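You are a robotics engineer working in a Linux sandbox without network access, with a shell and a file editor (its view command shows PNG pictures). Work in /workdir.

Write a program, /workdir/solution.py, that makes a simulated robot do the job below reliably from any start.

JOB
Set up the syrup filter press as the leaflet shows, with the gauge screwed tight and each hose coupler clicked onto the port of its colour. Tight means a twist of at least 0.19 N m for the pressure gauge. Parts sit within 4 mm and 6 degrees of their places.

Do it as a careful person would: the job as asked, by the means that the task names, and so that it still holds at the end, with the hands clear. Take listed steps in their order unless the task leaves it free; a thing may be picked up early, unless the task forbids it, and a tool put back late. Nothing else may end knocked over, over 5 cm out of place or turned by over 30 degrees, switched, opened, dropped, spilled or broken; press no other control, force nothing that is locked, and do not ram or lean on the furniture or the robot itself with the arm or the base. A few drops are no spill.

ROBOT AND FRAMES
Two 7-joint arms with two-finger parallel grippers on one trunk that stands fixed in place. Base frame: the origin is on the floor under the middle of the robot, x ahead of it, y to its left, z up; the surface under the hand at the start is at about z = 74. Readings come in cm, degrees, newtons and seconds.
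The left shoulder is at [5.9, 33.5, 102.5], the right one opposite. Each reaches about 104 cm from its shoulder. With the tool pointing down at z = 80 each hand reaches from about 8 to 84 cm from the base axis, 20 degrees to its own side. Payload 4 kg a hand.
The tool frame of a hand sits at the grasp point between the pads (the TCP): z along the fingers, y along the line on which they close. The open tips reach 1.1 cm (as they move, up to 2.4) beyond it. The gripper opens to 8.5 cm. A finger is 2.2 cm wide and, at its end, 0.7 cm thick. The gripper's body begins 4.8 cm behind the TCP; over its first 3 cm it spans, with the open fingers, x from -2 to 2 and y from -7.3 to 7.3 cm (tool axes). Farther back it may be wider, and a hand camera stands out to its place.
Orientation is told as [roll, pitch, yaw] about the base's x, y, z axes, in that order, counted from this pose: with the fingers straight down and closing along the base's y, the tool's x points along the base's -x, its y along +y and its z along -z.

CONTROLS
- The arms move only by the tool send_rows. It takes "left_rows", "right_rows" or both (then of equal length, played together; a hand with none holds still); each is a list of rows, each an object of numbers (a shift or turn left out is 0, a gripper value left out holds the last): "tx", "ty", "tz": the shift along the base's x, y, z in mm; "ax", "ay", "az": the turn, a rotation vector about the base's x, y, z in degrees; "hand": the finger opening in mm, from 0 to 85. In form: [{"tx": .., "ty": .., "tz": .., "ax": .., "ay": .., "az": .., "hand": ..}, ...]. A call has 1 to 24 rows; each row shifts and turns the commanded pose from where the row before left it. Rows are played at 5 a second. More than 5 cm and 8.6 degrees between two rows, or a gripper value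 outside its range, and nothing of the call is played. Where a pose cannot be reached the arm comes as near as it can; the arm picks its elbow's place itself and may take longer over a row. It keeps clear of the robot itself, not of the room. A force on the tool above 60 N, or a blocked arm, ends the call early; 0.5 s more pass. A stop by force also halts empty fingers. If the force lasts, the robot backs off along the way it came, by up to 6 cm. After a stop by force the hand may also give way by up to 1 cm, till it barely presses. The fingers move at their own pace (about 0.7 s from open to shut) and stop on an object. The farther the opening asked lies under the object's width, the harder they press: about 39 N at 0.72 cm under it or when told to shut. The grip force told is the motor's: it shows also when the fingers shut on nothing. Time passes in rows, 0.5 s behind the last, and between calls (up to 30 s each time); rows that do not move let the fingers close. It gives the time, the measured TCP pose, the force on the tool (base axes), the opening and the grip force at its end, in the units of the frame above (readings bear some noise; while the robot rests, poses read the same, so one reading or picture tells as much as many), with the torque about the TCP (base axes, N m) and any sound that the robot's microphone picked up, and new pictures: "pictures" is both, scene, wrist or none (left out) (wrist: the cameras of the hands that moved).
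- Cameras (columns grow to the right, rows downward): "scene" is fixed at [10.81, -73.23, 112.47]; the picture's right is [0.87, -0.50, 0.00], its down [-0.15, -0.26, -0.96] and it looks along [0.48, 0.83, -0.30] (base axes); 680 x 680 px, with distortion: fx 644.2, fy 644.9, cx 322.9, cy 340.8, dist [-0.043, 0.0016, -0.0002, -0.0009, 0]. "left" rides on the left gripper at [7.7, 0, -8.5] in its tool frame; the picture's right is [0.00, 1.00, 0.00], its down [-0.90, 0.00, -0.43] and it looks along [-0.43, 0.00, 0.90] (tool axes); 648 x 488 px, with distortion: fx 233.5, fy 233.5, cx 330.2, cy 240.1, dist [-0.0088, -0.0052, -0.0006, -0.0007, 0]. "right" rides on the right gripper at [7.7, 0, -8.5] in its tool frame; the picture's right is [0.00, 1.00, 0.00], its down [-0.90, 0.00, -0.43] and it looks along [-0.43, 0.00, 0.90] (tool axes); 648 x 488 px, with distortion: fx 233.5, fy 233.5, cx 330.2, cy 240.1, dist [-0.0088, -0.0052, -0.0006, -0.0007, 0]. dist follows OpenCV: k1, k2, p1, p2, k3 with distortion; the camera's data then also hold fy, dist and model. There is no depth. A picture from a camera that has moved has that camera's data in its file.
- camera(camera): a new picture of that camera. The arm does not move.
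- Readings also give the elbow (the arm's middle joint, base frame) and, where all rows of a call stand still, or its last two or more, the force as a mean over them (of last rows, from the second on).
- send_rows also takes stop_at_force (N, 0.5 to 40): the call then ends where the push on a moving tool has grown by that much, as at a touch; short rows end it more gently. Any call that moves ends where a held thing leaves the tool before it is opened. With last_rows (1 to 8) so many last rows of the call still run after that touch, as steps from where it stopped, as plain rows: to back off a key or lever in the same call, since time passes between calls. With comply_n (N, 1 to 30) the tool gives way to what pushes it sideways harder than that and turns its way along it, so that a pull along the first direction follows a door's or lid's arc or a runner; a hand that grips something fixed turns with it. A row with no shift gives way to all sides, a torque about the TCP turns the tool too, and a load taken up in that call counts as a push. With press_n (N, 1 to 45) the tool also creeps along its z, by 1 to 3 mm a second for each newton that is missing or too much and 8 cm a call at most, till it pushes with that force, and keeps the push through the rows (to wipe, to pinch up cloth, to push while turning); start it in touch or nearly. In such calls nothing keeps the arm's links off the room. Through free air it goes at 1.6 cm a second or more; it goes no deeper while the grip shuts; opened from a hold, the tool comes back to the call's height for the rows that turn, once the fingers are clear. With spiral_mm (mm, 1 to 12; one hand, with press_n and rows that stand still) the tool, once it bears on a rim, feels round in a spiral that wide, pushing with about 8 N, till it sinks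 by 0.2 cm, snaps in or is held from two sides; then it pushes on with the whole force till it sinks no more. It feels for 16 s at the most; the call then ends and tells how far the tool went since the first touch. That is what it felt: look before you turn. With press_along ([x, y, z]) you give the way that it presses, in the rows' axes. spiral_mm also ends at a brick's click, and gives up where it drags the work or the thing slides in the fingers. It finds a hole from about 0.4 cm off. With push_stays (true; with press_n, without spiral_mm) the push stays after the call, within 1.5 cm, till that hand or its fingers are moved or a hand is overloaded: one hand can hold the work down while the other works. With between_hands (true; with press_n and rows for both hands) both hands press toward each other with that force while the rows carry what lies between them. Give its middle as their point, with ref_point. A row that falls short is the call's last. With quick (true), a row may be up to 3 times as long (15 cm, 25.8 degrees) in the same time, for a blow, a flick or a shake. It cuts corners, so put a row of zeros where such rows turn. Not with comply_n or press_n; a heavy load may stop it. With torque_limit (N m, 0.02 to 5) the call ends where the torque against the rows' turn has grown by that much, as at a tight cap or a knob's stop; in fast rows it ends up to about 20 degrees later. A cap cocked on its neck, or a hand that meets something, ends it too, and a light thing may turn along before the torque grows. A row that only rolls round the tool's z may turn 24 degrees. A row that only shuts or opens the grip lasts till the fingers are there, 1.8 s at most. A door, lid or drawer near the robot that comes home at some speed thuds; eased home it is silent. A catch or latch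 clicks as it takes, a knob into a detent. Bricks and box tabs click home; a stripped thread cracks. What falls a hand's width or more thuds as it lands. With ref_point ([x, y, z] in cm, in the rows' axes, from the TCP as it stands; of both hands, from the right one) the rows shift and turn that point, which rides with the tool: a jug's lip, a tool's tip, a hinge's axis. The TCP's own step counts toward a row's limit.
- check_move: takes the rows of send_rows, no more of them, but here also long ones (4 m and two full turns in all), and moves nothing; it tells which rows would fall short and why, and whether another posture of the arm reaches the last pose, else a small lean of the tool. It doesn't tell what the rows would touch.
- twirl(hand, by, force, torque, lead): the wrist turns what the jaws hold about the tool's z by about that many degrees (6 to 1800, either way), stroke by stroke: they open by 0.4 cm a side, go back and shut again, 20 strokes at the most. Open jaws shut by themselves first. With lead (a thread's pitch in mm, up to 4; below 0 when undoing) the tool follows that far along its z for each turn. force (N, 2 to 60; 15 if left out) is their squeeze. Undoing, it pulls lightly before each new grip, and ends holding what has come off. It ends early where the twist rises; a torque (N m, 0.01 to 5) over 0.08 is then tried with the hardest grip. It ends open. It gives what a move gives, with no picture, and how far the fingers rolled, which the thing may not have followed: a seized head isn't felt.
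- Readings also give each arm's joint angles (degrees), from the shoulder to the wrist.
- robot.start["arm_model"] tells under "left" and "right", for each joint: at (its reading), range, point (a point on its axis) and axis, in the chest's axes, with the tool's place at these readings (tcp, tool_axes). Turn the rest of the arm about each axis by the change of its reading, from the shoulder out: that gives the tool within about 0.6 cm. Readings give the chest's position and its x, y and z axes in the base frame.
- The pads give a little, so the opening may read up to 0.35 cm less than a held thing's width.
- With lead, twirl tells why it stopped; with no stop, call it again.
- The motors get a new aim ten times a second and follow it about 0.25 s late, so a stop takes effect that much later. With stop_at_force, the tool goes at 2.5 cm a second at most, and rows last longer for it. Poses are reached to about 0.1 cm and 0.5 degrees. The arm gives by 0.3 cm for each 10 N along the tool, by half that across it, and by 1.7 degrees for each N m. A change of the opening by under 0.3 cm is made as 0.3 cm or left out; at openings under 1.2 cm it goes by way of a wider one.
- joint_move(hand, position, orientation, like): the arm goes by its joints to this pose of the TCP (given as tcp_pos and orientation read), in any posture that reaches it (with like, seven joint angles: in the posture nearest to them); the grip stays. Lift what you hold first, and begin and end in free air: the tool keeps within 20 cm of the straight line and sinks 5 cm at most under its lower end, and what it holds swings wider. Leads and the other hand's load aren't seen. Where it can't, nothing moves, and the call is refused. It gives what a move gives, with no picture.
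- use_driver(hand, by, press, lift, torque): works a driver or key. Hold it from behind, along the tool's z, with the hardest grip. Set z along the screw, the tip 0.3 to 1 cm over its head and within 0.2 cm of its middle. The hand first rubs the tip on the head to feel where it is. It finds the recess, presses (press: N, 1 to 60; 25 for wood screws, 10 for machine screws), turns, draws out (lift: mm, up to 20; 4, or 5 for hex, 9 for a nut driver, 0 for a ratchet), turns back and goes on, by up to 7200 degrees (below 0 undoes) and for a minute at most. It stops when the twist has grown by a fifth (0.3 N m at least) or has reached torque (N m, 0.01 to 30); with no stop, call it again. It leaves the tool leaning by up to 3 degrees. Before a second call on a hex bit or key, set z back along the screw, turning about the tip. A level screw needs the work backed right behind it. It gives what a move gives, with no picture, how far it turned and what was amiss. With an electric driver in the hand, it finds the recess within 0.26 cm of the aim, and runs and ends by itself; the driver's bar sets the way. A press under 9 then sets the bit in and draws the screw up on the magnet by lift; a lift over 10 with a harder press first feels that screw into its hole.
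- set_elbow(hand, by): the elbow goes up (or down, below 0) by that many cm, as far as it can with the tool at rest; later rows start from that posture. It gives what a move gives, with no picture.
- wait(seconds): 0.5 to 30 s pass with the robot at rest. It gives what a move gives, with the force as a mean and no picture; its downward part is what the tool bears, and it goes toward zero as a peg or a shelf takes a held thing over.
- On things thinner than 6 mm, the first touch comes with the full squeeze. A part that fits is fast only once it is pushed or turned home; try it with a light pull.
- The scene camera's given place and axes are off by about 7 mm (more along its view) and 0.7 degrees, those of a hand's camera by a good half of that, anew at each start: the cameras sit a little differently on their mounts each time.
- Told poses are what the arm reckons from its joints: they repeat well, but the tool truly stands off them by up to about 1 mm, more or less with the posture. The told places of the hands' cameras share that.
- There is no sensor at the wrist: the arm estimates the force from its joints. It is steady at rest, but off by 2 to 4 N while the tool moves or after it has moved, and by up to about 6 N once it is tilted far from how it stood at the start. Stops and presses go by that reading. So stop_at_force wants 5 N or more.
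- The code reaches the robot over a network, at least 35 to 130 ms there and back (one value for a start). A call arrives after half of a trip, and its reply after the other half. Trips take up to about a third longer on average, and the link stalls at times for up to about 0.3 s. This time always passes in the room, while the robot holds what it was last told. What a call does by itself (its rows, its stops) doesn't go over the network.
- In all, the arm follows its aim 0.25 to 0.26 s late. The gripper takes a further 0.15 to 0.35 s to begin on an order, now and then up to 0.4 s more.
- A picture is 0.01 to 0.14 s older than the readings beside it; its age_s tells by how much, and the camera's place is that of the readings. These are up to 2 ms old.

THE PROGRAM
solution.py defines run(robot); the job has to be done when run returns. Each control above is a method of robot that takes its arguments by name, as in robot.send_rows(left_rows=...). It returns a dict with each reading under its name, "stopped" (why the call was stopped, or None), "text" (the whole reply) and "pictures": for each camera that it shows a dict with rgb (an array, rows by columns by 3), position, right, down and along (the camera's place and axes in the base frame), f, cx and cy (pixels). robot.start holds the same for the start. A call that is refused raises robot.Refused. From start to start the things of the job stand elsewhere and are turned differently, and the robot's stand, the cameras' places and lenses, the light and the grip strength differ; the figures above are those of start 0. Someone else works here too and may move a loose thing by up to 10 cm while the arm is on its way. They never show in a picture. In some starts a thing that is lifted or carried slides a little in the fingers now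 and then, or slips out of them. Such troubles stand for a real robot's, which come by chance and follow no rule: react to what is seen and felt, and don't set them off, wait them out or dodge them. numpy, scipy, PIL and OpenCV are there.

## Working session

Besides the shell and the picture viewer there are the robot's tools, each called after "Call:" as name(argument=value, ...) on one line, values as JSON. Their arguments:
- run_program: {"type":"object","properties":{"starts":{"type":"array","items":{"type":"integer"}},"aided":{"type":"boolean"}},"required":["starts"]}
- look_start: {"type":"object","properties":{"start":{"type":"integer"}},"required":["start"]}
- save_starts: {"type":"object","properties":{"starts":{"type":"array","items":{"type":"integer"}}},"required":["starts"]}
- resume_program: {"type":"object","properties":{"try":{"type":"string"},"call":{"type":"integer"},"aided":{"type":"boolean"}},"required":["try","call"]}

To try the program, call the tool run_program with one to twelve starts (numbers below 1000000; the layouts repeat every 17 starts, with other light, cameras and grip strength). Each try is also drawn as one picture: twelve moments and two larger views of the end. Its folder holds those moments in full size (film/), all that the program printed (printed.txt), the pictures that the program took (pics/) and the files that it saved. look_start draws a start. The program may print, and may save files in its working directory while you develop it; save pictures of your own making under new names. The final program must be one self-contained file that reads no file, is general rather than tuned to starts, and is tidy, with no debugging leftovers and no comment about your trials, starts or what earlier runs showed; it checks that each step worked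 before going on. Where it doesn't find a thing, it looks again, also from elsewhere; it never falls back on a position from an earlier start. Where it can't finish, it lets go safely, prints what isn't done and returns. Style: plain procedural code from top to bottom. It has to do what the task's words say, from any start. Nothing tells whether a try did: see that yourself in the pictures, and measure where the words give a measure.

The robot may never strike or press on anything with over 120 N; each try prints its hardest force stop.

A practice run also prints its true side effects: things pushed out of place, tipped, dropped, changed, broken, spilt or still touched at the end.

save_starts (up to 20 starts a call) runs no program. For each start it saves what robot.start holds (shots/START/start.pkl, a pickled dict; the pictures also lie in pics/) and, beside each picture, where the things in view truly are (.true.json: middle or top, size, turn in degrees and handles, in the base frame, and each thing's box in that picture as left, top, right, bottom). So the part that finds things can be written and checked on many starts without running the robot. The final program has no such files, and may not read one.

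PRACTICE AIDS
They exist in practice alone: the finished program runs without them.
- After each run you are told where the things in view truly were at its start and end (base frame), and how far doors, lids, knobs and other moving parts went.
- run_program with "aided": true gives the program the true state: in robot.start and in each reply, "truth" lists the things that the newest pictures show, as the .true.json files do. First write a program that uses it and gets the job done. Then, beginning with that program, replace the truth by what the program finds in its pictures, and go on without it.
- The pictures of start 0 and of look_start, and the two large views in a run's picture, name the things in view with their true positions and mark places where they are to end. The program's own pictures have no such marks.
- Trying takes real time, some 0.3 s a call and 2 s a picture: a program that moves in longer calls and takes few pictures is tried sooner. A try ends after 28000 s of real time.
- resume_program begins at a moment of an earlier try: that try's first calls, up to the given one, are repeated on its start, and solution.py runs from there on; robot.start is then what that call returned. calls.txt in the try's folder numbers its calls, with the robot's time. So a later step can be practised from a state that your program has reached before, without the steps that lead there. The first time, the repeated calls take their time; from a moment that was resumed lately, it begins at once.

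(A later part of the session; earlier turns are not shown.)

```bash
cd /workdir && cat src/b_vision.py src/b_wsearch.py
```

```text
# ---------------------------------------------------------------- seeing

def make_view(hand, reply):
    picture = reply["pictures"][hand]
    lens = np.array([[picture["f"], 0, picture["cx"]],
                     [0, picture.get("fy", picture["f"]), picture["cy"]], [0, 0, 1]], float)
    rgb = np.asarray(picture["rgb"], np.float32)
    grid = cv2.initUndistortRectifyMap(lens, np.array(picture.get("dist", np.zeros(5)), float),
                                       None, lens, rgb.shape[1::-1], cv2.CV_32FC1)
    rgb = cv2.remap(rgb, *grid, cv2.INTER_CUBIC, borderMode=cv2.BORDER_REPLICATE)
    pose = frame(picture["position"])
    axes = np.column_stack([picture[axis] for axis in ("right", "down", "along")])
    pose[:3, :3] = Rotation.from_matrix(axes).as_matrix()
    opening = reply[hand + "_grip_width"]
    gripper = np.vstack([finger_solids(opening), link_solids(opening), palm_solids()[:2]])
    gripper[:, 3:6] += 0.15
    return Record(hand=hand, told=pose, lens=lens, maps={},
                  rgb=np.clip(cv2.GaussianBlur(rgb, (0, 0), 0.6), 0, 255),
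                  gripper=Record(pose=tool_pose(hand, reply), solids=gripper))


def camera_pose(view):
    return view.told @ S.mount[view.hand]


def projection(view):
    return view.lens @ inv(camera_pose(view))[:3]


def ramp(value, low, high):
    return np.clip((value - low) / (high - low), 0, 1)


def colour_map(view, colour, slack=0):
    """How much each pixel, or one within the slack, looks like a colour."""
    if (colour, slack) not in view.maps:
        hue, vivid, light = cv2.split(cv2.cvtColor(view.rgb / 255, cv2.COLOR_RGB2HSV))
        tint = vivid * light / (light + 0.35)
        if colour == "white":
            match = ramp(vivid, 0.36, 0.22) * ramp(light, 0.35, 0.55)
        elif colour == "dark":
            match = ramp(tint, 0.26, 0.18) * ramp(light, 0.85, 0.6) * (1 - colour_map(view, "blue"))
        elif colour == "steel":
            match = ramp(tint, 0.25, 0.13)
        else:
            middle, width, least = {"red": (0, 15, 0.3), "green": (125, 50, 0.14), "blue": (215, 25, 0.2),
                                    "yellow": (50, 12, 0.5), "brass": (48, 13, 0.45)}[colour]
            match = (ramp(abs(wrap(hue - middle)), width + 3, width - 3)
                     * ramp(vivid, least * 0.7, least * 1.2) * ramp(light, 0.06, 0.14))
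        view.maps[colour, slack] = cv2.dilate(match, np.ones((2 * slack + 1,) * 2, np.uint8))
    return view.maps[colour, slack]


def edge_map(view, blur):
    """The edge direction at each pixel, as a complex number of twice its angle."""
    if blur not in view.maps:
        across, down = (cv2.Sobel(view.rgb, -1, *order, scale=1 / 8) for order in ((1, 0), (0, 1)))
        xx, yy, xy = (cv2.GaussianBlur(term.sum(2), (0, 0), 0.6)
                      for term in (across * across, down * down, across * down))
        power = xx + yy
        power = np.maximum(power, 0.5 * cv2.dilate(power, np.ones((3, 3), np.uint8))) + 60
        real, imaginary = (cv2.GaussianBlur(term / power, (0, 0), blur) for term in (xx - yy, 2 * xy))
        view.maps[blur] = real + 1j * imaginary
    return view.maps[blur]


@lru_cache(None)
def box_edges(kind, step):
    """Points and directions along the edges of a shape's boxes."""
    whole, axes, edges = gather([thing(kind, np.eye(4))]), np.eye(3), [np.zeros((0, 6))]
    for middle, half, (is_round, drawn) in (np.split(row, [3, 6]) for row in solids(kind)):
        for axis, one, two in product(range(3), (-1, 1), (-1, 1)) if drawn and not is_round else ():
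            first, second = one * axes[axis - 1], two * axes[axis - 2]
            along = np.linspace(-1, 1, int(2 * half[axis] / step) + 3)[1:-1, None]
            line = middle + half * (first + second + along * axes[axis])
            filled = [distance(whole, line + 0.03 * nudge) < 0
                      for nudge in (first - second, second - first, first + second)]
            line = line[~(filled[0] | filled[1]) | filled[2]]
            edges.append(np.c_[line, np.tile(axes[axis], (len(line), 1))])
    return np.vstack(edges)


def drum_edges(solid, eye, step):
    """Points and directions along the rims of a drum, and along its flanks as an eye sees them."""
    middle, half, edges = solid[:3], solid[3:6], []
    angles = np.linspace(0, 2 * np.pi, max(12, int(8 * half[0] / step)), endpoint=False)
    out, eye = np.c_[np.cos(angles), np.sin(angles), 0 * angles], eye - middle
    for end in (-1, 1):
        shown = (solid[7] == SHARP) | ((out @ eye > half[0]) != (end * eye[2] > half[2]))
        edges.append(np.c_[middle + half * (out + end * UP), -out[:, 1], out[:, 0], 0 * angles][shown])
    along = np.linspace(-1, 1, int(3 * half[2] / step) + 3)[1:-1, None]
    for side in (-1, 1) if norm(eye[:2]) > half[0] and half[2] > 0.25 else ():
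        angle = np.radians(heading(eye)) + side * np.arccos(half[0] / norm(eye[:2]))
        flank = middle + half * ([np.cos(angle), np.sin(angle), 0] + along * UP)
        edges.append(np.c_[flank, np.tile(UP, (len(flank), 1))])
    return np.vstack(edges)


def outline(item, eye, step):
    """Edge points and directions of a thing, in the base frame."""
    eye = apply(inv(item.pose), eye)
    edges = np.vstack([box_edges(item.kind, step), *[drum_edges(row, eye, step) for row in item.solids if row[6] * row[7]]])
    return apply(item.pose, edges[:, :3]), edges[:, 3:] @ item.pose[:3, :3].T


def pixels(matrix, points):
    rays = points @ matrix[:, :3].T + matrix[:, 3]
    return rays[:, :2] / np.maximum(rays[:, 2:], 0.01)


def in_sight(view, points, world):
    at = pixels(projection(view), points)
    seen = ((at > 6) & (at < np.array(view.rgb.shape[1::-1]) - 7)).all(1)
    seen[seen] = ~hidden(world, camera_pose(view)[:3, 3], points[seen])
    return seen


def seen_edges(view, item, world, step):
    """The visible edge points of a thing, their pixels and their normals in the picture."""
    points, directions = outline(item, camera_pose(view)[:3, 3], step)
    seen = in_sight(view, points, world)
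    points, matrix = points[seen], projection(view)
    at = pixels(matrix, points)
    along = unit(pixels(matrix, points + 0.01 * directions[seen]) - at)
    return points, at, along[:, ::-1] * [-1, 1]


def sample_step(item):
    return 0.25 if item.kind in (*FITTINGS, "pad rim") else 0.4 if item.kind in THICK else 0.7


def look_up(image, matrix, points, shifts):
    """Values of an image under points, for each shift of them."""
    rays = (points @ matrix[:, :3].T + matrix[:, 3]).T.astype(np.float32)
    rays = rays[:, None, :] + (matrix[:, :3] @ shifts.T).astype(np.float32)[:, :, None]
    column, row = (rays[:2] / np.maximum(rays[2], 0.1) + 0.5).astype(np.int32)
    return image[row.clip(0, image.shape[0] - 1), column.clip(0, image.shape[1] - 1)]


def agreement(found, normals):
    return (found @ (normals[:, 0] - 1j * normals[:, 1]) ** 2).real


NO_SHIFT = np.zeros((1, 3))


def edge_votes(item, views, shifts=NO_SHIFT, blur=0.5):
    """How many points of a thing's outline lie on like edges, for each shift, and how many are in sight."""
    votes, count = np.zeros(len(shifts)), 0
    for view in views:
        world = gather(others(item) + [item, view.gripper])
        points, _, normals = seen_edges(view, item, world, sample_step(item) * (2 if blur > 1 else 1))
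        votes += agreement(look_up(edge_map(view, blur), projection(view), points, shifts), normals)
        count += len(points)
    return votes, count


def evidence(item, views, shifts=NO_SHIFT, blur=0.5):
    """Compares poses of one thing: each edge found counts for a pose, each one missing against it."""
    votes, count = edge_votes(item, views, shifts, blur)
    return votes - 0.1 * count


def edge_share(item, views, shifts=NO_SHIFT, blur=0.5):
    votes, count = edge_votes(item, views, shifts, blur)
    return np.maximum(votes, 0) / (count + 8)


def colour_share(item, views, shifts=NO_SHIFT, blur=0.5):
    share = np.ones(len(shifts))
    worlds = [gather(others(item) + [item, view.gripper]) for view in views]
    for colour, spots in marks(item.kind).items():
        spots, total, count = apply(item.pose, spots), 0.25, 0.5
        for view, world in zip(views, worlds):
            seen = spots[in_sight(view, spots, world)]
            total += look_up(colour_map(view, colour, int(blur)), projection(view), seen, shifts).sum(1)
            count += len(seen)
        share *= ramp(total / count, 0, 0.7) ** (1 / len(marks(item.kind)))
    return share


def spill(item, views, shifts=NO_SHIFT):
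    """The share of a coupler's near surroundings that show its colour; none where its pose is right."""
    if item.kind not in COUPLERS:
        return np.zeros(len(shifts))
    halo = apply(item.pose, skin([drum(0, 0, 1.45, (-0.3, 2.7)), drum(0, 0, 0.8, (2.7, 3.1))], 0.6))
    total, count = 0, 1
    for view in views:
        eye = camera_pose(view)[:3, 3]
        body = gather([Record(pose=item.pose, solids=item.solids[:2] + [0, 0, 0, 0.15, 0.15, 0.15, 0, 0])])
        beside = halo[~hidden(body, eye, 2 * halo - eye)]
        total += look_up(colour_map(view, COLOUR[item.kind]), projection(view), beside, shifts).sum(1)
        count += len(beside)
    return total / count


def likeness(item, views, shifts=NO_SHIFT, blur=0.5):
    """How strongly the edges and colours in the views speak for a thing's pose, for each shift."""
    return (np.maximum(evidence(item, views, shifts, blur), 0) * colour_share(item, views, shifts, blur)
            * (1 - spill(item, views, shifts)) ** 4)


def likeness_if_free(item, views, shifts=NO_SHIFT, blur=0.5):
    """The likeness, or none where the thing would lie inside of another one."""
    core = apply(item.pose, item.solids[:, :3]) + shifts[:, None]
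    room = distance(gather(others(item)), core.reshape(-1, 3), 2.0).reshape(len(shifts), -1)
    return likeness(item, views, shifts, blur) * (room > 0.4 * item.solids[:, 3:6].min(1)).all(1)


def best_pose(item, views, poses, shifts, blur, measure=likeness):
    """Puts a thing at the best of some poses and shifts."""
    best = (-np.inf, item.pose)
    for item.pose in poses:
        score = measure(item, views, shifts, blur)
        if score.max() > best[0]:
            best = (score.max(), shifted(item.pose, shifts[score.argmax()]))
    item.pose = best[1]


def level_shifts(reach, step):
    return np.array(list(product(span(reach, step), span(reach, step), [0.0])))


def find_edges(view, at, normals, reach):
    """How far along each normal the picture has an edge, and how clear it is."""
    if reach > 4:
        jumps = level_shifts(reach, 1)[:, :2]
        edges = edge_map(view, 1.0)
        column, row = (at + jumps[:, None]).round().astype(int).transpose(2, 0, 1)
        found = edges[row.clip(0, edges.shape[0] - 1), column.clip(0, edges.shape[1] - 1)]
        jump = jumps[agreement(found, normals).argmax()]
        offset, weight = find_edges(view, at + jump, normals, 3)
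        return offset + normals @ jump, weight
    steps = span(reach + 1, 0.5)
    profile = 0
    for aside in (-1, 0, 1):
        line = (at + aside * normals[:, ::-1] * [-1, 1])[:, None] + steps[:, None] * normals[:, None]
        profile = profile + cv2.remap(view.rgb, line.astype(np.float32), None, cv2.INTER_CUBIC,
                                      borderMode=cv2.BORDER_REPLICATE) / 3
    slope = norm(profile[:, 2:] - profile[:, :-2], axis=2)
    before, middle, after = slope[:, :-2], slope[:, 1:-1], slope[:, 2:]
    merit = (middle > before) * (middle >= after) * np.sqrt(middle) * np.exp(-(steps[2:-2] / reach) ** 2)
    best = np.arange(len(at)), merit.argmax(1)
    a, b, c = before[best], middle[best], after[best]
    offset = steps[2:-2][best[1]] + np.clip(0.25 * (a - c) / (a - 2 * b + c - 1e-6), -0.5, 0.5)
    return offset, ramp(b, 5, 30) * (merit[best] > 0)


def pad_rims(view):
    """The light rims of the open hand's pads; they show how its camera sits."""
    return [thing("pad rim", view.gripper.pose @ frame((0, 4.69 * side, 0))) for side in (-1, 1)]


def refine(items, views, spread, reaches=(4, 3, 2, 1.5), axes=None, calibrate=()):
    """Fits poses, and the mounts of some hands' cameras, to the edges in the views.

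    spread tells how far the three shifts and three turns may be off, in the given
    frame or else along the base's axes about the thing's origin.
    """
    firmness = 1 / np.r_[np.tile(np.maximum(spread, 1e-4), len(items)), [0.5] * 6 * len(calibrate)] ** 2
    moved = np.zeros(len(firmness))
    for reach in reaches:
        blocks, errors, weights = [], [], []
        bases = [frame(item.pose[:3, 3]) if axes is None else axes for item in items]
        for view in views:
            world = gather(others(*items) + items + [view.gripper])
            targets = [(item, world, [(n, bases[n], 1)]) for n, item in enumerate(items)]
            camera = []
            if view.hand in calibrate:
                targets += [(rim, gather([rim]), []) for rim in pad_rims(view) if reach < 10]
                camera = [(len(items) + calibrate.index(view.hand), camera_pose(view), -1)]
            for item, blockers, columns in targets:
                points, at, normals = seen_edges(view, item, blockers, sample_step(item))
                if len(points) == 0:
                    continue
                matrix = projection(view)
                depth = points @ matrix[2, :3] + matrix[2, 3]
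                slope = (normals @ matrix[:2, :3] - np.outer((normals * at).sum(1), matrix[2, :3])) / depth[:, None]
                block = np.zeros((len(points), len(firmness)))
                for column, base, sign in columns + camera:
                    twist = np.radians(np.cross(points - base[:3, 3], slope))
                    block[:, 6 * column:6 * column + 6] = sign * np.c_[slope @ base[:3, :3], twist @ base[:3, :3]]
                error, weight = find_edges(view, at, normals, reach)
                blocks.append(block)
                errors.append(error)
                weights.append(weight / 3)
        if not blocks:
            return
        block, error, weight = np.vstack(blocks), np.concatenate(errors), np.concatenate(weights)
        change = np.zeros(len(firmness))
        for _ in range(6):
            trust = weight / (1 + ((error - block @ change) / (0.3 * reach)) ** 2)
            change = np.linalg.solve(block.T @ (block * trust[:, None]) + np.diag(firmness),
                                     block.T @ (trust * error) - firmness * moved)
        moved += change
        change = change.reshape(-1, 2, 3)
        for item, base, (shift, turn) in zip(items, bases, change):
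            item.pose = shifted(turned(item.pose, base[:3, :3] @ turn, base[:3, 3]), base[:3, :3] @ shift)
        for hand, (shift, turn) in zip(calibrate, change[len(items):]):
            S.mount[hand] = S.mount[hand] @ turned(frame(shift), turn, shift)


def colour_spots(views, colour, height, size, count):
    """Places at a height over the table where the views show a patch of a colour."""
    (x, y), (deep, wide) = (S.stand.pose[:2, 3], (32, 68)) if S.stand else ((58, 0), (42, 110))
    xs, ys = x + span(deep, 0.5), y + span(wide, 0.5)
    grid = np.stack(np.meshgrid(xs, ys, [S.table + height], indexing="ij"), -1).reshape(-1, 3)
    total, looks = np.zeros(len(grid)), np.full(len(grid), 0.5)
    for view in views:
        seen = in_sight(view, grid, gather([view.gripper]))
        match = look_up(colour_map(view, colour, 1), projection(view), grid, np.zeros((1, 3)))[0] * seen
        taken = np.flatnonzero(match > 0.1)
        seen[taken] = in_sight(view, grid[taken], gather(S.things + [view.gripper]))
        total += match * seen
        looks += seen
    plan = (total / looks).reshape(len(xs), len(ys))
    plan = cv2.GaussianBlur(plan, (0, 0), 0.7 * size) - 0.7 * cv2.GaussianBlur(plan, (0, 0), 2 * size)
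    peaks = np.flatnonzero((plan == cv2.dilate(plan, np.ones((7, 7), np.uint8))) & (plan > 0.02))
    return grid[peaks[np.argsort(-plan.ravel()[peaks])[:count]]]


def search(kind, views, seeds, resting, reach, yaws):
    """Yields a shape's best fit about each seed point; resting is its pose with the seed as origin."""
    step, blur, measure = (0.25, 1.0, likeness_if_free) if kind in FITTINGS else (0.5, 2.0, likeness)
    for seed in seeds:
        item = thing(kind, np.eye(4))
        best_pose(item, views, [frame(seed, yaw) @ resting for yaw in yaws], level_shifts(reach, step), blur, measure)
        poses = [turned(item.pose, yaw * UP, seed) for yaw in span(6, 1.5)]
        best_pose(item, views, poses, level_shifts(0.8, 0.2), 1.0, measure)
        refine([item], views, (0.5, 0.5, 0, 0, 0, 5), (3, 2))
        item.likeness = measure(item, views)[0]
        item.score = edge_share(item, views)[0] * colour_share(item, views)[0]
        yield item


def detect(kind, views):
    """The likeliest place of a thing that rests on the table and is not yet known."""
    around = np.arange(0, 360, 6)
    if kind == "stand":
        reds, greens = (colour_spots(views, colour, PORT_SEAT, 3, 5) for colour in ("red", "green"))
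        tries = [([red], frame((-PORT_X, PORT_Y, -PORT_SEAT)), 1.5, heading(green - red) - 90 + span(15, 3))
                 for red, green in product(reds, greens) if abs(norm(green - red) - 2 * PORT_Y) < 2.5]
    elif kind == "frame rack":
        tries = [(colour_spots(views, "blue", 10, 10, 2), frame((-2.5, 0, -10)), 6, around)]
    elif kind == "waffle rack":
        tries = [(colour_spots(views, "yellow", 10, 6, 3), frame((-7.5, 0, -10)), 5, around)]
    elif kind == "leaflet":
        tries = [([S.stand.pose[:3, 3] + [15, 0, 0]], LEAFLET_ON_PLINTH, 12, span(21, 3))]
    elif kind == "gauge":
        tries = [(colour_spots(views, "white", DIAL, 4, 8), frame((0, 0, -DIAL)), 1.5, [0])]
    else:
        seeds = colour_spots(views, COLOUR[kind], 1.15, 2.5, 3)
        tries = [(seeds, frame((-1.3, 0, 0), pitch=90), 1.25, around[::2]),
                 (seeds, frame((0, 0, -1.15)), 1.25, [0])]
    found = [item for one in tries for item in search(kind, views, *one)]
    return max(found, key=lambda item: item.likeness * item.score, default=None)


# ---------------------------------------------------------------- finding a part that has fallen

def outward(world, points):
    return unit(np.stack([distance(world, points + step) - distance(world, points - step)
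                          for step in 0.01 * np.eye(3)], 1))


def creases(kind):
    """Short pieces of a part's edges, and of the lines on its drums that can become its silhouette.

    Each row has a point, the piece as a vector, the outward normal, how far the surface
    bends there, and whether it shows from the front too.
    """
    lines = box_edges(kind, 1.2)
    normals = outward(gather([thing(kind, np.eye(4))]), lines[:, :3]) if len(lines) else []
    rows = [np.r_[line[:3], 1.1 * line[3:], normal, 1, True] for line, normal in zip(lines, normals)]
    for solid, angle in product(solids(kind)[solids(kind)[:, 6] > 0], range(0, 360, 20)):
        (out, around, _), middle, half = frame(yaw=angle)[:3, :3].T, solid[:3], solid[3:6]
        for end in (-1, 1):
            rows += [np.r_[middle + half * (out + end * UP), 0.35 * half * around, unit(out + end * UP), 1, solid[7] == SHARP],
                     np.r_[middle + half * (out + end * UP / 2), half * UP, out, 0.176, False]]
    return np.array(rows)


@lru_cache(None)
def patches(kind):
    """A part's surface as small patches by colour, and its edges; normals are as long as a patch is large."""
    whole, corners = gather([thing(kind, np.eye(4))]), skin(solids(kind), 30)
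    low, high = corners.min(0) - 1, corners.max(0) + 1
    cloud = np.random.default_rng(0).uniform(low, high, (200000, 3))
    shell = cloud[abs(distance(whole, cloud) - 0.02) < 0.02]
    points = shell[:200]
    normals = outward(whole, points) * np.prod(high - low) * len(shell) / len(cloud) / 0.04 / len(points)
    lower, upper, border = (("brass", "steel", 1.3) if kind == "gauge" else
                            (COLOUR[kind], "brass", 2.42 if kind in COUPLERS else np.inf))
    rim = skin(solids(kind), 30 if kind in THICK else 1.5)
    colours = np.where(points[:, 2] < border, lower, upper)
    return Record(faces={str(colour): (points[colours == colour], normals[colours == colour]) for colour in set(colours)},
                  edges=np.split(creases(kind), [3, 6, 9, 10], axis=1),
                  middle=points.mean(0), hull=np.vstack([(points - 0.5 * unit(normals))[:15], rim[ConvexHull(rim).vertices]]))


def prepare(view):
    """Notes for each pixel which known thing it should show, and how far off that is."""
    camera, (rows, columns) = camera_pose(view), view.rgb.shape[:2]
    grid = np.stack(np.meshgrid(np.arange(1, columns + 1, 3), np.arange(1, rows + 1, 3), [1]), -1)[:, :, 0]
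    rays = apply(camera, grid.reshape(-1, 3) @ inv(view.lens).T)
    x, y, deep, wide = cv2.boundingRect(S.ground)
    table = Record(pose=np.eye(4), solids=np.array([box((x, x + deep), (y, y + wide), (0, S.table))]))
    depths = [first_hit(gather([item]), camera[:3, 3], rays) for item in (*S.things, view.gripper, table)]
    depths = np.reshape([np.full(len(rays), 300.0), *depths], (-1, *grid.shape[:2]))
    view.label, view.depth = (image.repeat(3, 0).repeat(3, 1)[:rows, :columns]
                              for image in (depths.argmin(0), depths.min(0)))
    view.depth[[0, -1]] = view.depth[:, [0, -1]] = 0
    view.news = {}


def news_map(view, colour):
    """How much each pixel speaks for something of a colour in front of what it should show."""
    if colour not in view.news:
        match, labels = colour_map(view, colour), view.label.ravel()
        usual = np.clip(np.bincount(labels, match.ravel()) / (np.bincount(labels) + 1), 0.1, 0.8)[view.label]
        view.news[colour] = np.log((0.15 + 0.7 * match) / (match * usual + (1 - match) * (1 - usual)))
    return view.news[colour]


def sighted(view, poses, points):
    """The pixels of a part's points at each of its poses, and which of them no known thing hides."""
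    matrices = (projection(view) @ poses).astype(np.float32)
    rays = matrices[:, :, :3] @ points.T.astype(np.float32) + matrices[:, :, 3:]
    depth = np.maximum(rays[:, 2], 1)
    column, row = rays[:, 0] / depth, rays[:, 1] / depth
    pixel = tuple((line + 0.5).clip(0, size - 1).astype(np.int32) for line, size in zip((row, column), view.depth.shape))
    return column + 1j * row, pixel, depth < view.depth[pixel] + 0.3


def pose_scores(kind, poses, views, blur):
    """How well each pose of a part explains the colours and edges that the known things do not."""
    shape, scores = patches(kind), np.zeros(len(poses))
    for view in views:
        eye = (inv(poses) @ camera_pose(view)[:, 3])[:, :3]
        away = (projection(view) @ poses @ np.r_[shape.middle, 1])[:, 2].clip(0)

        def facing(points, normals):
            return (eye @ normals.T - (points * normals).sum(1)) / norm(eye - shape.middle, axis=1)[:, None]

        for colour, (points, normals) in shape.faces.items():
            _, pixel, seen = sighted(view, poses, points)
            scores += (news_map(view, colour)[pixel] * seen * np.maximum(facing(points, normals), 0)).sum(1)
        points, pieces, normals, bend, sharp = shape.edges
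        at, pixel, seen = sighted(view, poses, points)
        along = sighted(view, poses, points + pieces)[0] - at + 1e-6
        front, flanks = facing(points, normals), abs(facing(points, bend * np.cross(unit(pieces), normals)))
        seen &= (front > -flanks) & ((front < flanks) | (sharp.T > 0))
        found = -(edge_map(view, blur)[pixel] * along.conj() / along).real
        scores += 2 * ((found - 0.1) * seen * abs(along)).sum(1) * away / view.lens[0, 0]
    gap, leeway = room_for(surroundings(), poses, shape.hull), (1 + blur) * (0.2 if kind in THICK else 0.1)
    return scores - abs(scores) * (0.8 * ramp(-gap, leeway, 2 * leeway + 0.2) + 0.3 * ramp(gap, leeway, leeway + 1.5))


def likely_places(kind, views, count):
    """Places over the table where the views agree on an unexplained patch of a part's colour."""
    size, step = (2.5, 1.5) if kind in THICK else (1.0, 1.0)
    lines = span(32, step), span(72, step), np.arange(1, 20, step)
    grid = S.stand.pose[:3, 3] + np.stack(np.meshgrid(*lines, indexing="ij"), -1).reshape(-1, 3)
    votes = 0
    for view in views:
        _, pixel, seen = sighted(view, np.eye(4)[None], grid)
        votes += seen * np.max([news_map(view, colour)[pixel] for colour in patches(kind).faces
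                                if colour != "brass" or kind == "gauge"], 0)
    votes = ndimage.gaussian_filter(np.maximum(votes, 0).reshape(*map(len, lines)) ** 2, size / step)
    peaks = np.flatnonzero((votes == ndimage.maximum_filter(votes, 5)) & (votes > 0))
    merit = votes.ravel()[peaks] / (1 + np.maximum(off_table(grid[peaks]) / 8, 0) ** 2)
    return grid[peaks[np.argsort(-merit)[:count]]]


SEED = 0
def about(middle, steps):
    """Poses from rows of a shift and a turn, in radians, about a point."""
    poses = np.tile(np.eye(4), (len(steps), 1, 1))
    poses[:, :3, :3] = Rotation.from_rotvec(steps[:, 3:]).as_matrix()
    poses[:, :3, 3] = middle - poses[:, :3, :3] @ middle + steps[:, :3]
    return poses


def climb(kind, poses, views, count, length, blur, rounds):
    """Improves the best few of some poses by random steps that start about so long and grow shorter."""
    random, shape = np.random.default_rng(0), patches(kind)
    poses = poses[np.argsort(-pose_scores(kind, poses, views, blur))[:count]]
    scale = np.repeat([1, 1 / norm(shape.hull - shape.middle, axis=1).mean()], 3)
    for size in np.geomspace(length, length / 3, rounds):
        steps = random.normal(size=(len(poses), 8, 6)) * scale * size
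        steps = np.hstack([steps, -steps])
        trials = poses.repeat(16, 0) @ about(shape.middle, steps.reshape(-1, 6))
        best = np.argsort(-pose_scores(kind, trials, views, blur).reshape(-1, 16))[:, :4, None]
        poses = poses @ about(shape.middle, (0.55, 0.35, 0.2, 0.1) @ np.take_along_axis(steps, best, 1))
    return poses[np.argsort(-pose_scores(kind, poses, views, blur))]


def locate(part, views):
    """The likeliest pose of a part that may lie anywhere and anyhow, from several views."""
    kind, random, middle = part.kind, np.random.default_rng(SEED), patches(part.kind).middle
    size = 1.0 if kind in THICK else 0.35
    for view in views:
        prepare(view)
    groups = [part.source[None], part.pose[None]]
    spins = about(middle, np.outer(np.radians(range(0, 360, 30)), (0, 0, 0, 1, 0, 0)))
    for place in likely_places(kind, views, 4 if kind in THICK else 6):
        steps = random.normal(size=(2000, 6)) * 2.5 * size
        steps[:, 3:] = Rotation.from_quat(random.normal(size=(len(steps), 4))).as_rotvec()
        steps[::4, 3:] *= 0.1
        poses = shifted(part.source, place - apply(part.source, middle)) @ about(middle, steps)
        poses = climb(kind, poses, views, int(100 * size), 2 * size, 3.0, 6)
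        groups.append(climb(kind, np.vstack(poses[:12, None] @ spins), views, int(60 * size), 1.5 * size, 3.0, 8))
    fits = [thing(kind, pose) for poses in groups for pose in climb(kind, poses, views, 16, 0.7 * size, 1.5, 10)[:3]]
    supports = surroundings(*[t for t in S.things if t.kind == "leaflet"])
    for fit in fits:
        refine([fit], views, (0.4, 0.4, 0.4, 4, 4, 4), (3, 2, 1.5), fit.pose @ frame(middle))
        afloat = room_for(supports, shifted(fit.pose, -0.8 * UP)[None], skin(fit.solids, 0.5))[0]
        shares = np.sort([pose_scores(kind, fit.pose[None], [view], 0.5)[0] for view in views])
        fit.score = edge_share(fit, views)[0] * ramp(afloat, 1.0, -0.2)
        fit.likeness = shares[:-1].sum() + shares[-2]
    S.fits = fits  # DEV
    return max(fits, key=lambda fit: fit.likeness * fit.score ** 2)
```

```bash
cd /workdir && cat off.py devtail.py src/y_dev.py; cat tmp/inject.py; ls; ls runs | tail -30; ls runs/019_start46
```

```text
"""offline helpers: load the sources, logs; draw"""
import glob, pickle, time, sys, os
src=''.join(open(f).read() for f in sorted(glob.glob('/workdir/src/*.py')))
open('/workdir/tmp/_all.py','w').write(src)
exec(compile(src,'/workdir/tmp/_all.py','exec'),globals())
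np.set_printoptions(precision=2,suppress=True,linewidth=200)
from sheet import sheet
import truthlib
def load(d):
    out=[]
    if not os.path.exists(d+'/log.pkl'): d=glob.glob(f'/workdir/runs/{d}')[0]
    with open(d+'/log.pkl','rb') as f:
        while True:
            try: e=pickle.load(f)
            except Exception: break
            r=e[3]
            for c,p in (r.get('pictures') or {}).items(): p['rgb']=cv2.imdecode(p['rgb'],1)[:,:,::-1]
            out.append(e)
    return out
class Fake:
    Refused=Exception
    def __init__(s,start): s.start=start
def draw(view,items=None,scale=2,crop=None):
    im=cv2.resize(view.rgb.astype(np.uint8)[:,:,::-1],None,fx=scale,fy=scale,interpolation=cv2.INTER_CUBIC).copy()
    items=S.things if items is None else items
    for it in items:
        world=gather(others(it)+[it,view.gripper])
        try: _,at,_=seen_edges(view,it,world,sample_step(it)/1.5)
        except ValueError: continue
        for u,v in (at+0.5)*scale-0.5: cv2.circle(im,(int(round(u*8)),int(round(v*8))),5,(255,0,255),-1,cv2.LINE_AA,3)
    if crop is not None:
        c=(pixels(projection(view),np.array([crop[0]]))[0]*scale).astype(int); h=crop[1]
        im=cv2.copyMakeBorder(im,h,h,h,h,0); c=np.clip(c,0,[im.shape[1]-2*h,im.shape[0]-2*h]); im=im[c[1]:c[1]+2*h,c[0]:c[0]+2*h]
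    return im
def truth_world(s):
    """fills S.things from the saved truth of a layout"""
    begin(Fake(pickle.load(open(f'/workdir/shots/{s%17}/start.pkl','rb'))))
    T=truthlib.things(s); nc=0
    st=[t for t in T if 'stand' in t['name']][0]
    S.stand=thing('stand',frame((*st['centre'][:2],74),st['yaw'])); S.things.append(S.stand)
    lf=[t for t in T if 'leaflet' in t['name']] or [dict(centre=[st['centre'][0]+25.5,st['centre'][1]],yaw=-90)]
    base=frame((*lf[0]['centre'][:2],74),lf[0]['yaw']+90)@frame((-9.63,0,0))
    S.things+=[thing('plinth',base),thing('leaflet',base@LEAFLET_ON_PLINTH)]
    for t in T:
        c=t['centre']
        if t['name'] in ('end plate','closing wedge'):
            rack='frame rack' if t['name']=='end plate' else 'waffle rack'; P=frame((*c[:2],74),t['yaw'])@frame((10 if rack=='frame rack' else -7.5,0,0))
            S.things.append(thing(rack.replace('rack','holder'),P))
            S.things+=[thing(k,P@frame(sl)) for sl,k in zip(slots(rack),RACKS[rack])]
        if 'gauge' in t['name']: S.things.append(thing('gauge',frame((*c[:2],74))))
        if 'coupler' in t['name']:
            S.things.append(thing(COUPLERS[nc],frame((*c[:2],75.14),t['yaw'])@frame((-2.3,0,0),0,90))); nc+=1
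def restore(st):
    S.things=[thing(k,p.copy()) for k,p in st['things']]; S.mount=dict(st['mount'])
    if S.things: S.stand=S.things[0]
def views_of(L):
    """(index in log, view) for each camera call"""
    out=[]; last=L[0][3]
    for i,(n,name,k,r,st) in enumerate(L):
        if name=='camera' and k['camera']!='scene': out.append((i,make_view(k['camera'],{**last,'pictures':r['pictures']})))
        elif 'left_tcp_pos' in r: last=r
    return out
def show(d,which,cols=3,scale=1,over=True):
    L=load(d); begin(Fake(L[0][3])); V=dict(views_of(L)); ims=[]
    for i in which:
        restore(L[min(i+1,len(L)-1)][4]); ims.append(draw(V[i],None if over else [],scale=scale))
    sheet(ims,'/workdir/tmp/s.png',cols)
def zoom(d,which,kind,cols=3,scale=4,half=220,over=True):
    L=load(d); begin(Fake(L[0][3])); V=dict(views_of(L)); ims=[]
    for i in which:
        restore(L[min(i+1,len(L)-1)][4]); v=V[i]
        it=min([t for t in S.things if t.kind==kind],key=lambda t:norm(t.pose[:3,3]-v.gripper.pose[:3,3]))
        ims.append(draw(v,None if over else [],scale=scale,crop=(apply(it.pose,(0,0,8 if kind in THICK else 2)),half)))
    sheet(ims,'/workdir/tmp/s.png',cols)
def state_at(d,i):
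    """S as it was after call i"""
    L=load(d); begin(Fake(L[0][3])); restore(L[min(i+1,len(L)-1)][4])
    S.reply=[e[3] for e in L[:i+1] if 'left_tcp_pos' in e[3]][-1]; S.aim={h:tool_pose(h) for h in HANDS}
    inside = lambda t: (abs(in_stand(t)[:2, 3]) < (12, 7)).all()
    S.stack = sorted([t for t in S.things if t.kind in THICK and inside(t) and t.pose[2, 3] < 77], key=lambda t: in_stand(t)[0, 3])
    S.fitted = [t for t in S.things if t.kind in COUPLERS and inside(t) and t.pose[2, 3] < 86]
    return L
def nearest(hand): return min([t for t in S.things if t.kind in COLOUR],key=lambda t:norm(apply(t.pose,(0,0,10 if t.kind in THICK else 2))-tool_pose(hand)[:3,3]))
def entries(d):
    f=open(d+'/log.pkl','rb')
    while True:
        try: yield pickle.load(f)
        except Exception: return
def dirs(args): return [x for a in args for x in sorted(glob.glob('/workdir/runs/'+a))]
def decode(r):
    return {c:{**p,'rgb':cv2.imdecode(p['rgb'],1)[:,:,::-1]} for c,p in r['pictures'].items()}
def middle_of(p): return apply(p.pose,(0,0,(TALL.get(p.kind) or {'gauge':3.07,'stand':27}.get(p.kind,4.58))/2))
def truth_for(p,truth):
    c=[t for t in truth if t['name']==_NAMES[p.kind]]
    return min(c,key=lambda t:norm(middle_of(p)-t['centre'])) if c else None
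def set_stack():
    inside = lambda t: (abs(in_stand(t)[:2, 3]) < (12, 7)).all()
    S.stack = sorted([t for t in S.things if t.kind in THICK and inside(t) and t.pose[2, 3] < 77], key=lambda t: in_stand(t)[0, 3])
    S.fitted = [t for t in S.things if t.kind in COUPLERS and inside(t) and t.pose[2, 3] < 86]
def looks(d):
    """yields (n, hand, reply with pictures, truth) with S restored to before the look"""
    for n,name,k,r,st in entries(d):
        if n==0: begin(Fake(r))
        if 'left_tcp_pos' in r: S.reply=r
        for h in HANDS:
            if name=='send_rows' and k.get(h+'_rows',[{}])[0].get('hand')==0: S.lifted_by=tool_pose(h)
        if name=='camera' and k['camera']!='scene' and len(st['things'])>8:
            restore(st); set_stack(); yield n,k['camera'],(lambda: make_view(k['camera'],{**S.reply,'pictures':decode(r)})),r.get('truth')
def case_views(c):
    begin(Fake(c['start'])); restore(c['state']); set_stack()
    corners = np.vstack([apply(t.pose, skin(t.solids, 30)) for t in S.things]); S.ground = cv2.convexHull(corners[:, :2].astype(np.float32))
    return [make_view(h,{**r,'pictures':decode(r)}) for h,r in c['views']]


# ---- development wrapper
import pickle as _pk, time as _tm
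_run = run
class _Spy:
    def __init__(s, r): s.r = r; s.start = r.start; s.Refused = r.Refused; s.n = 0; s.f = open('log.pkl', 'wb'); s.t0 = _tm.process_time(); s.save('start', {}, r.start)
    def save(s, name, k, r):
        r = dict(r)
        if r.get('truth') and r.get('pictures'): TRUTH[:] = r['truth']
        if r.get('pictures'): r['pictures'] = {c: {**p, 'rgb': cv2.imencode('.jpg', np.asarray(p['rgb'])[:, :, ::-1], [1, 96, cv2.IMWRITE_JPEG_SAMPLING_FACTOR, 0x111111])[1]} for c, p in r['pictures'].items()}
        st = dict(things=[(t.kind, t.pose.copy()) for t in getattr(S, 'things', [])], mount=dict(getattr(S, 'mount', {})), table=getattr(S, 'table', 74))
        _pk.dump((s.n, name, k, r, st), s.f); s.f.flush()
    def __getattr__(s, name):
        def f(**k):
            s.n += 1
            r = getattr(s.r, name)(**k); s.save(name, k, r)
            h = k.get('hand') or ('left' if 'left_rows' in k else 'right' if 'right_rows' in k else None)
            extra = [l[:230] for l in r['text'].split('\n') if not l.startswith(('left_', 'right_', 'chest', 'clock')) and 'joints allow' not in l]
            if name == 'check_move':
                if 'short' in r['text']: print(f'   #{s.n} check', extra)
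            elif h: print(f'   #{s.n}', r['clock'], name[:5], h[0], {a: b for a, b in k.items() if not a.endswith('rows') and a not in ('hand', 'position', 'orientation', 'like', 'press_along')} or '', r[h + '_tcp_pos'], r[h + '_orientation'], 'F', r[h + '_ft_force'], 'T', r[h + '_wrist_torque'], 'w', r[h + '_grip_width'], 'q', [round(x) for x in r[h + '_joint angles']], *extra)
            else: print(f'   #{s.n}', name, *k.values(), *[e for e in extra if 'sound' in e or 'heard' in e])
            return r
        return f
def run(robot):
    np.set_printoptions(precision=2, suppress=True, linewidth=200)
    spy = _Spy(robot); w = _tm.time()
    _run(spy)
    spy.camera(camera='scene'); judge()
    print('cpu', round(_tm.process_time() - spy.t0), 'wall', round(_tm.time() - w)); print(' ' * 2500)
TRUTH = []
_NAMES = {'frame': 'filter frame', 'waffle': 'waffle plate', 'end plate': 'end plate', 'wedge': 'closing wedge', 'gauge': 'pressure gauge', 'red coupler': 'hose coupler', 'green coupler': 'hose coupler', 'stand': 'filter press stand', 'frame rack': 'slotted holder', 'waffle rack': 'slotted holder'}
def report(what, items, views):
    for item in items:
        h = TALL.get(item.kind) or {'gauge': 3.07, 'stand': 27.0}.get(item.kind, 5 if 'rack' in item.kind else 4.58)
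        c = apply(item.pose, (0, 0, h / 2))
        ts = [t for t in TRUTH if t['name'] == _NAMES.get(item.kind)]
        t = min(ts, key=lambda t: norm(c - t['centre'])) if ts else None
        rel = to_numbers(in_stand(item) @ frame((0, 0, EAR_LOW if item.kind in THICK else 0))) if what == 'placed' else np.r_[c, to_numbers(item.pose)[3:]]
        if what != 'placed' or item is items[-1]:
            print(what, item.kind, rel, 'edge', edge_share(item, views)[0].round(2), 'col', colour_share(item, views)[0].round(2), *(['err', (c - t['centre']).round(2), 'true yaw', t['yaw'], 'tilt', t['tilt']] if t else []))
    if len(views) > 3: print('   mounts', *[np.r_[difference(np.eye(4), S.mount[h])] for h in HANDS])
def describe(p):
    g = p.tool; tilt = (180 - lean(g)) * np.sign(g[2, 0] + 1e-6)
    return f"{p.hand[0]}{p.grip.width:.1f}/{tilt:.0f}{'g' if p.goal.cost else ''}{'s%.2f' % p.grip.slack if p.grip.slack else ''}:{p.cost:.1f}"
def judge():
    pass


import sys as _sys
_call = call
DROPS = Record(chance=0.0, left=99, random=None, kinds=None)
def call(name, **k):
    """opens the fingers on the way, to practise finding a fallen part"""
    f = _sys._getframe(2); hand = 'left' if 'left_rows' in k else 'right'
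    if DROPS.random is None: DROPS.random = np.random.default_rng(int(np.asarray(S.robot.start['pictures']['left']['rgb']).sum()))
    load = f.f_locals.get('load') if f.f_code.co_name == 'travel' else None
    if name == 'send_rows' and load is not None and DROPS.left and len(k[hand + '_rows']) > 5 and not getattr(load, 'dropped', 0) and (DROPS.kinds is None or load.kind in DROPS.kinds) and DROPS.random.random() < DROPS.chance:
        rows = [dict(r) for r in k[hand + '_rows']]; at = int(DROPS.random.integers(0, len(rows) - 2)); DROPS.left -= 1; load.dropped = 1
        rows[at]['hand'] = 10 * opening_of(hand) + 8
        _call(name, **{hand + '_rows': rows[:at + 3]})
        _call(name, **{hand + '_rows': [{'hand': 0.0}, {}]})
        print('DROPPED', load.kind, at, len(rows))
        S.reply = {**S.reply, 'stopped': 'the held thing left the tool'}; S.events.add(SLIPPED)
        return S.reply
    return _call(name, **k)
__pycache__
build.sh
cmp34
devlib.py
devtail.py
dist.py
edit.py
geo.py
m1.py
m2.py
m3.py
meas.py
mkdrops.py
mkstate.py
off.py
pics
pr
py
runs
seg
sheet.py
shots
slides.py
solution.py
src
start0
t_cal.py
t_detect.py
t_held.py
t_locate.py
t_map.py
t_nook.py
t_pick.py
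t_plan.py
t_small.py
t_survey.py
tmp
truthlib.py
017_start19
017_start20
017_start21
017_start23
017_start24
017_start25
017_start26
017_start27
017_start28
017_start30
018_start31
018_start32
018_start33
018_start34
018_start35
018_start36
018_start37
018_start38
018_start39
018_start40
018_start41
018_start42
019_start33
019_start43
019_start44
019_start45
019_start46
019_start47
019_start49
019_start50
calls.txt
film
film.png
log.pkl
pics
printed.txt
solution.py
```

```bash
cd /workdir && ./seg 019_start46 50 66 260; echo; ./seg 019_start50 82 95 260; echo; ./pr 018_start32 'left the tool' 400
```

```text
 #50 camera right
share stand 0.68
stand stand [ 67.89 0.41 87.5 0. -0. -86.97] edge 0.72 col 0.99 err [-0.01 -0.09 -0. ] true yaw -87.0 tilt 0
placed waffle [-3.07 0.01 10.11 0.73 -0.33 -0.2 ] edge 0.63 col 1.0 err [ 0.06 -0.03 0.01] true yaw -87.0 tilt 0
PLAN frame l2.0/20g:2.1
 #52 127.3 r [48.68, -20.07, 102.51] [-5.3, 8.4, 150.8] F [0.0, 0.6, 0.0] w 2.26
 #53 130.8 r [31.94, -43.63, 109.88] [0.0, -0.1, 120.0] F [0.0, 1.1, -0.5] w 2.26
 #55 136.8 l [71.04, 30.18, 91.84] [-0.1, 19.8, -157.1] F [-1.6, 2.1, -1.8] w 3.33
 #56 camera left
track frame [ 73.17 30.95 80.6 -0. -0. -67.28] edge 0.66 col 0.77 err [-0.03 -0.05 -0. ] true yaw -67.0 tilt 0
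 #57 139.9 l {'saf': 10} [72.53, 30.76, 87.09] [0.3, 20.1, -156.9] F [-1.8, 1.1, -0.2] w 3.33
 #58 141.5 l [72.53, 30.76, 87.11] [0.3, 20.1, -156.9] F [-2.3, 1.1, 1.0] w 2.0
 #59 143.4 l [72.59, 30.73, 93.12] [0.4, 20.1, -156.9] F [-2.5, -0.7, -3.9] w 2.0
 #61 146.1 l [68.0, 30.73, 108.84] [0.5, 20.3, -156.9] F [-2.9, 0.6, -2.0] w 0.0 heard: thud stopped in row 9: the held thing left the tool
 #63 149.2 l [63.07, 27.66, 103.07] [-0.2, 15.0, -149.9] F [-3.0, 0.5, -2.6] w 8.51 heard: thud
 #64 camera left
share stand 0.69
share frame holder 0.61
share waffle holder nan
 #66 153.5 l [69.82, 21.17, 103.14] [-12.9, 7.3, 119.2] F [-1.3, 1.4, -0.4] w 8.51

 #82 camera left
share stand 0.67
stand stand [ 49. 45.71 87.5 0. 0. -87.38] edge 0.71 col 0.85 err [ 0. 0.01 -0. ] true yaw -87.0 tilt 0
placed waffle [ 0.14 0. 10.11 -0.08 -0.22 0.03] edge 0.58 col 0.94 err [0.01 0.06 0.01] true yaw -87.0 tilt 0
PLAN frame l3.0/10:0.6
 #84 198.3 l [41.71, 60.84, 96.03] [0.3, 0.0, 166.4] F [0.9, -2.5, -0.1] w 4.0
 #85 203.2 l [54.46, 79.63, 91.91] [0.0, 9.9, -106.2] F [-0.5, -1.7, -0.3] w 4.32
 #86 camera left
track frame [ 54.95 81.02 80.6 0. -0. -106.19] edge 0.59 col 0.83 err [0.05 0.02 0. ] true yaw -106.0 tilt 0
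 #87 206.2 l {'saf': 10} [54.74, 80.32, 87.01] [-0.1, 9.9, -106.2] F [0.3, -1.5, -1.0] w 4.32
 #88 207.8 l [54.75, 80.32, 87.05] [-0.1, 9.9, -106.2] F [0.5, -1.3, -0.9] w 3.0
 #89 209.8 l [54.65, 80.33, 93.05] [0.0, 10.0, -106.2] F [-0.8, -0.8, -2.1] w 3.0
 #91 215.0 l [42.62, 62.38, 113.99] [0.2, 10.1, -97.3] F [0.0, -1.1, -0.2] w 0.0 heard: thud stopped in row 20: the held thing left the tool
 #93 218.1 l [42.8, 62.37, 103.99] [0.0, 0.1, -89.9] F [-0.6, -1.1, 0.3] w 8.48 heard: thud
 #94 camera left
share stand 0.69
share frame holder 0.73
share waffle holder nan

   #80 182.8 send_ r  [38.32, -16.08, 108.01] [0.2, 0.0, -82.8] F [0.2, -0.1, 0.2] T [0.2, -0.06, 0.04] w 0.0 heard: thud stopped in row 16: the held thing left the tool
```

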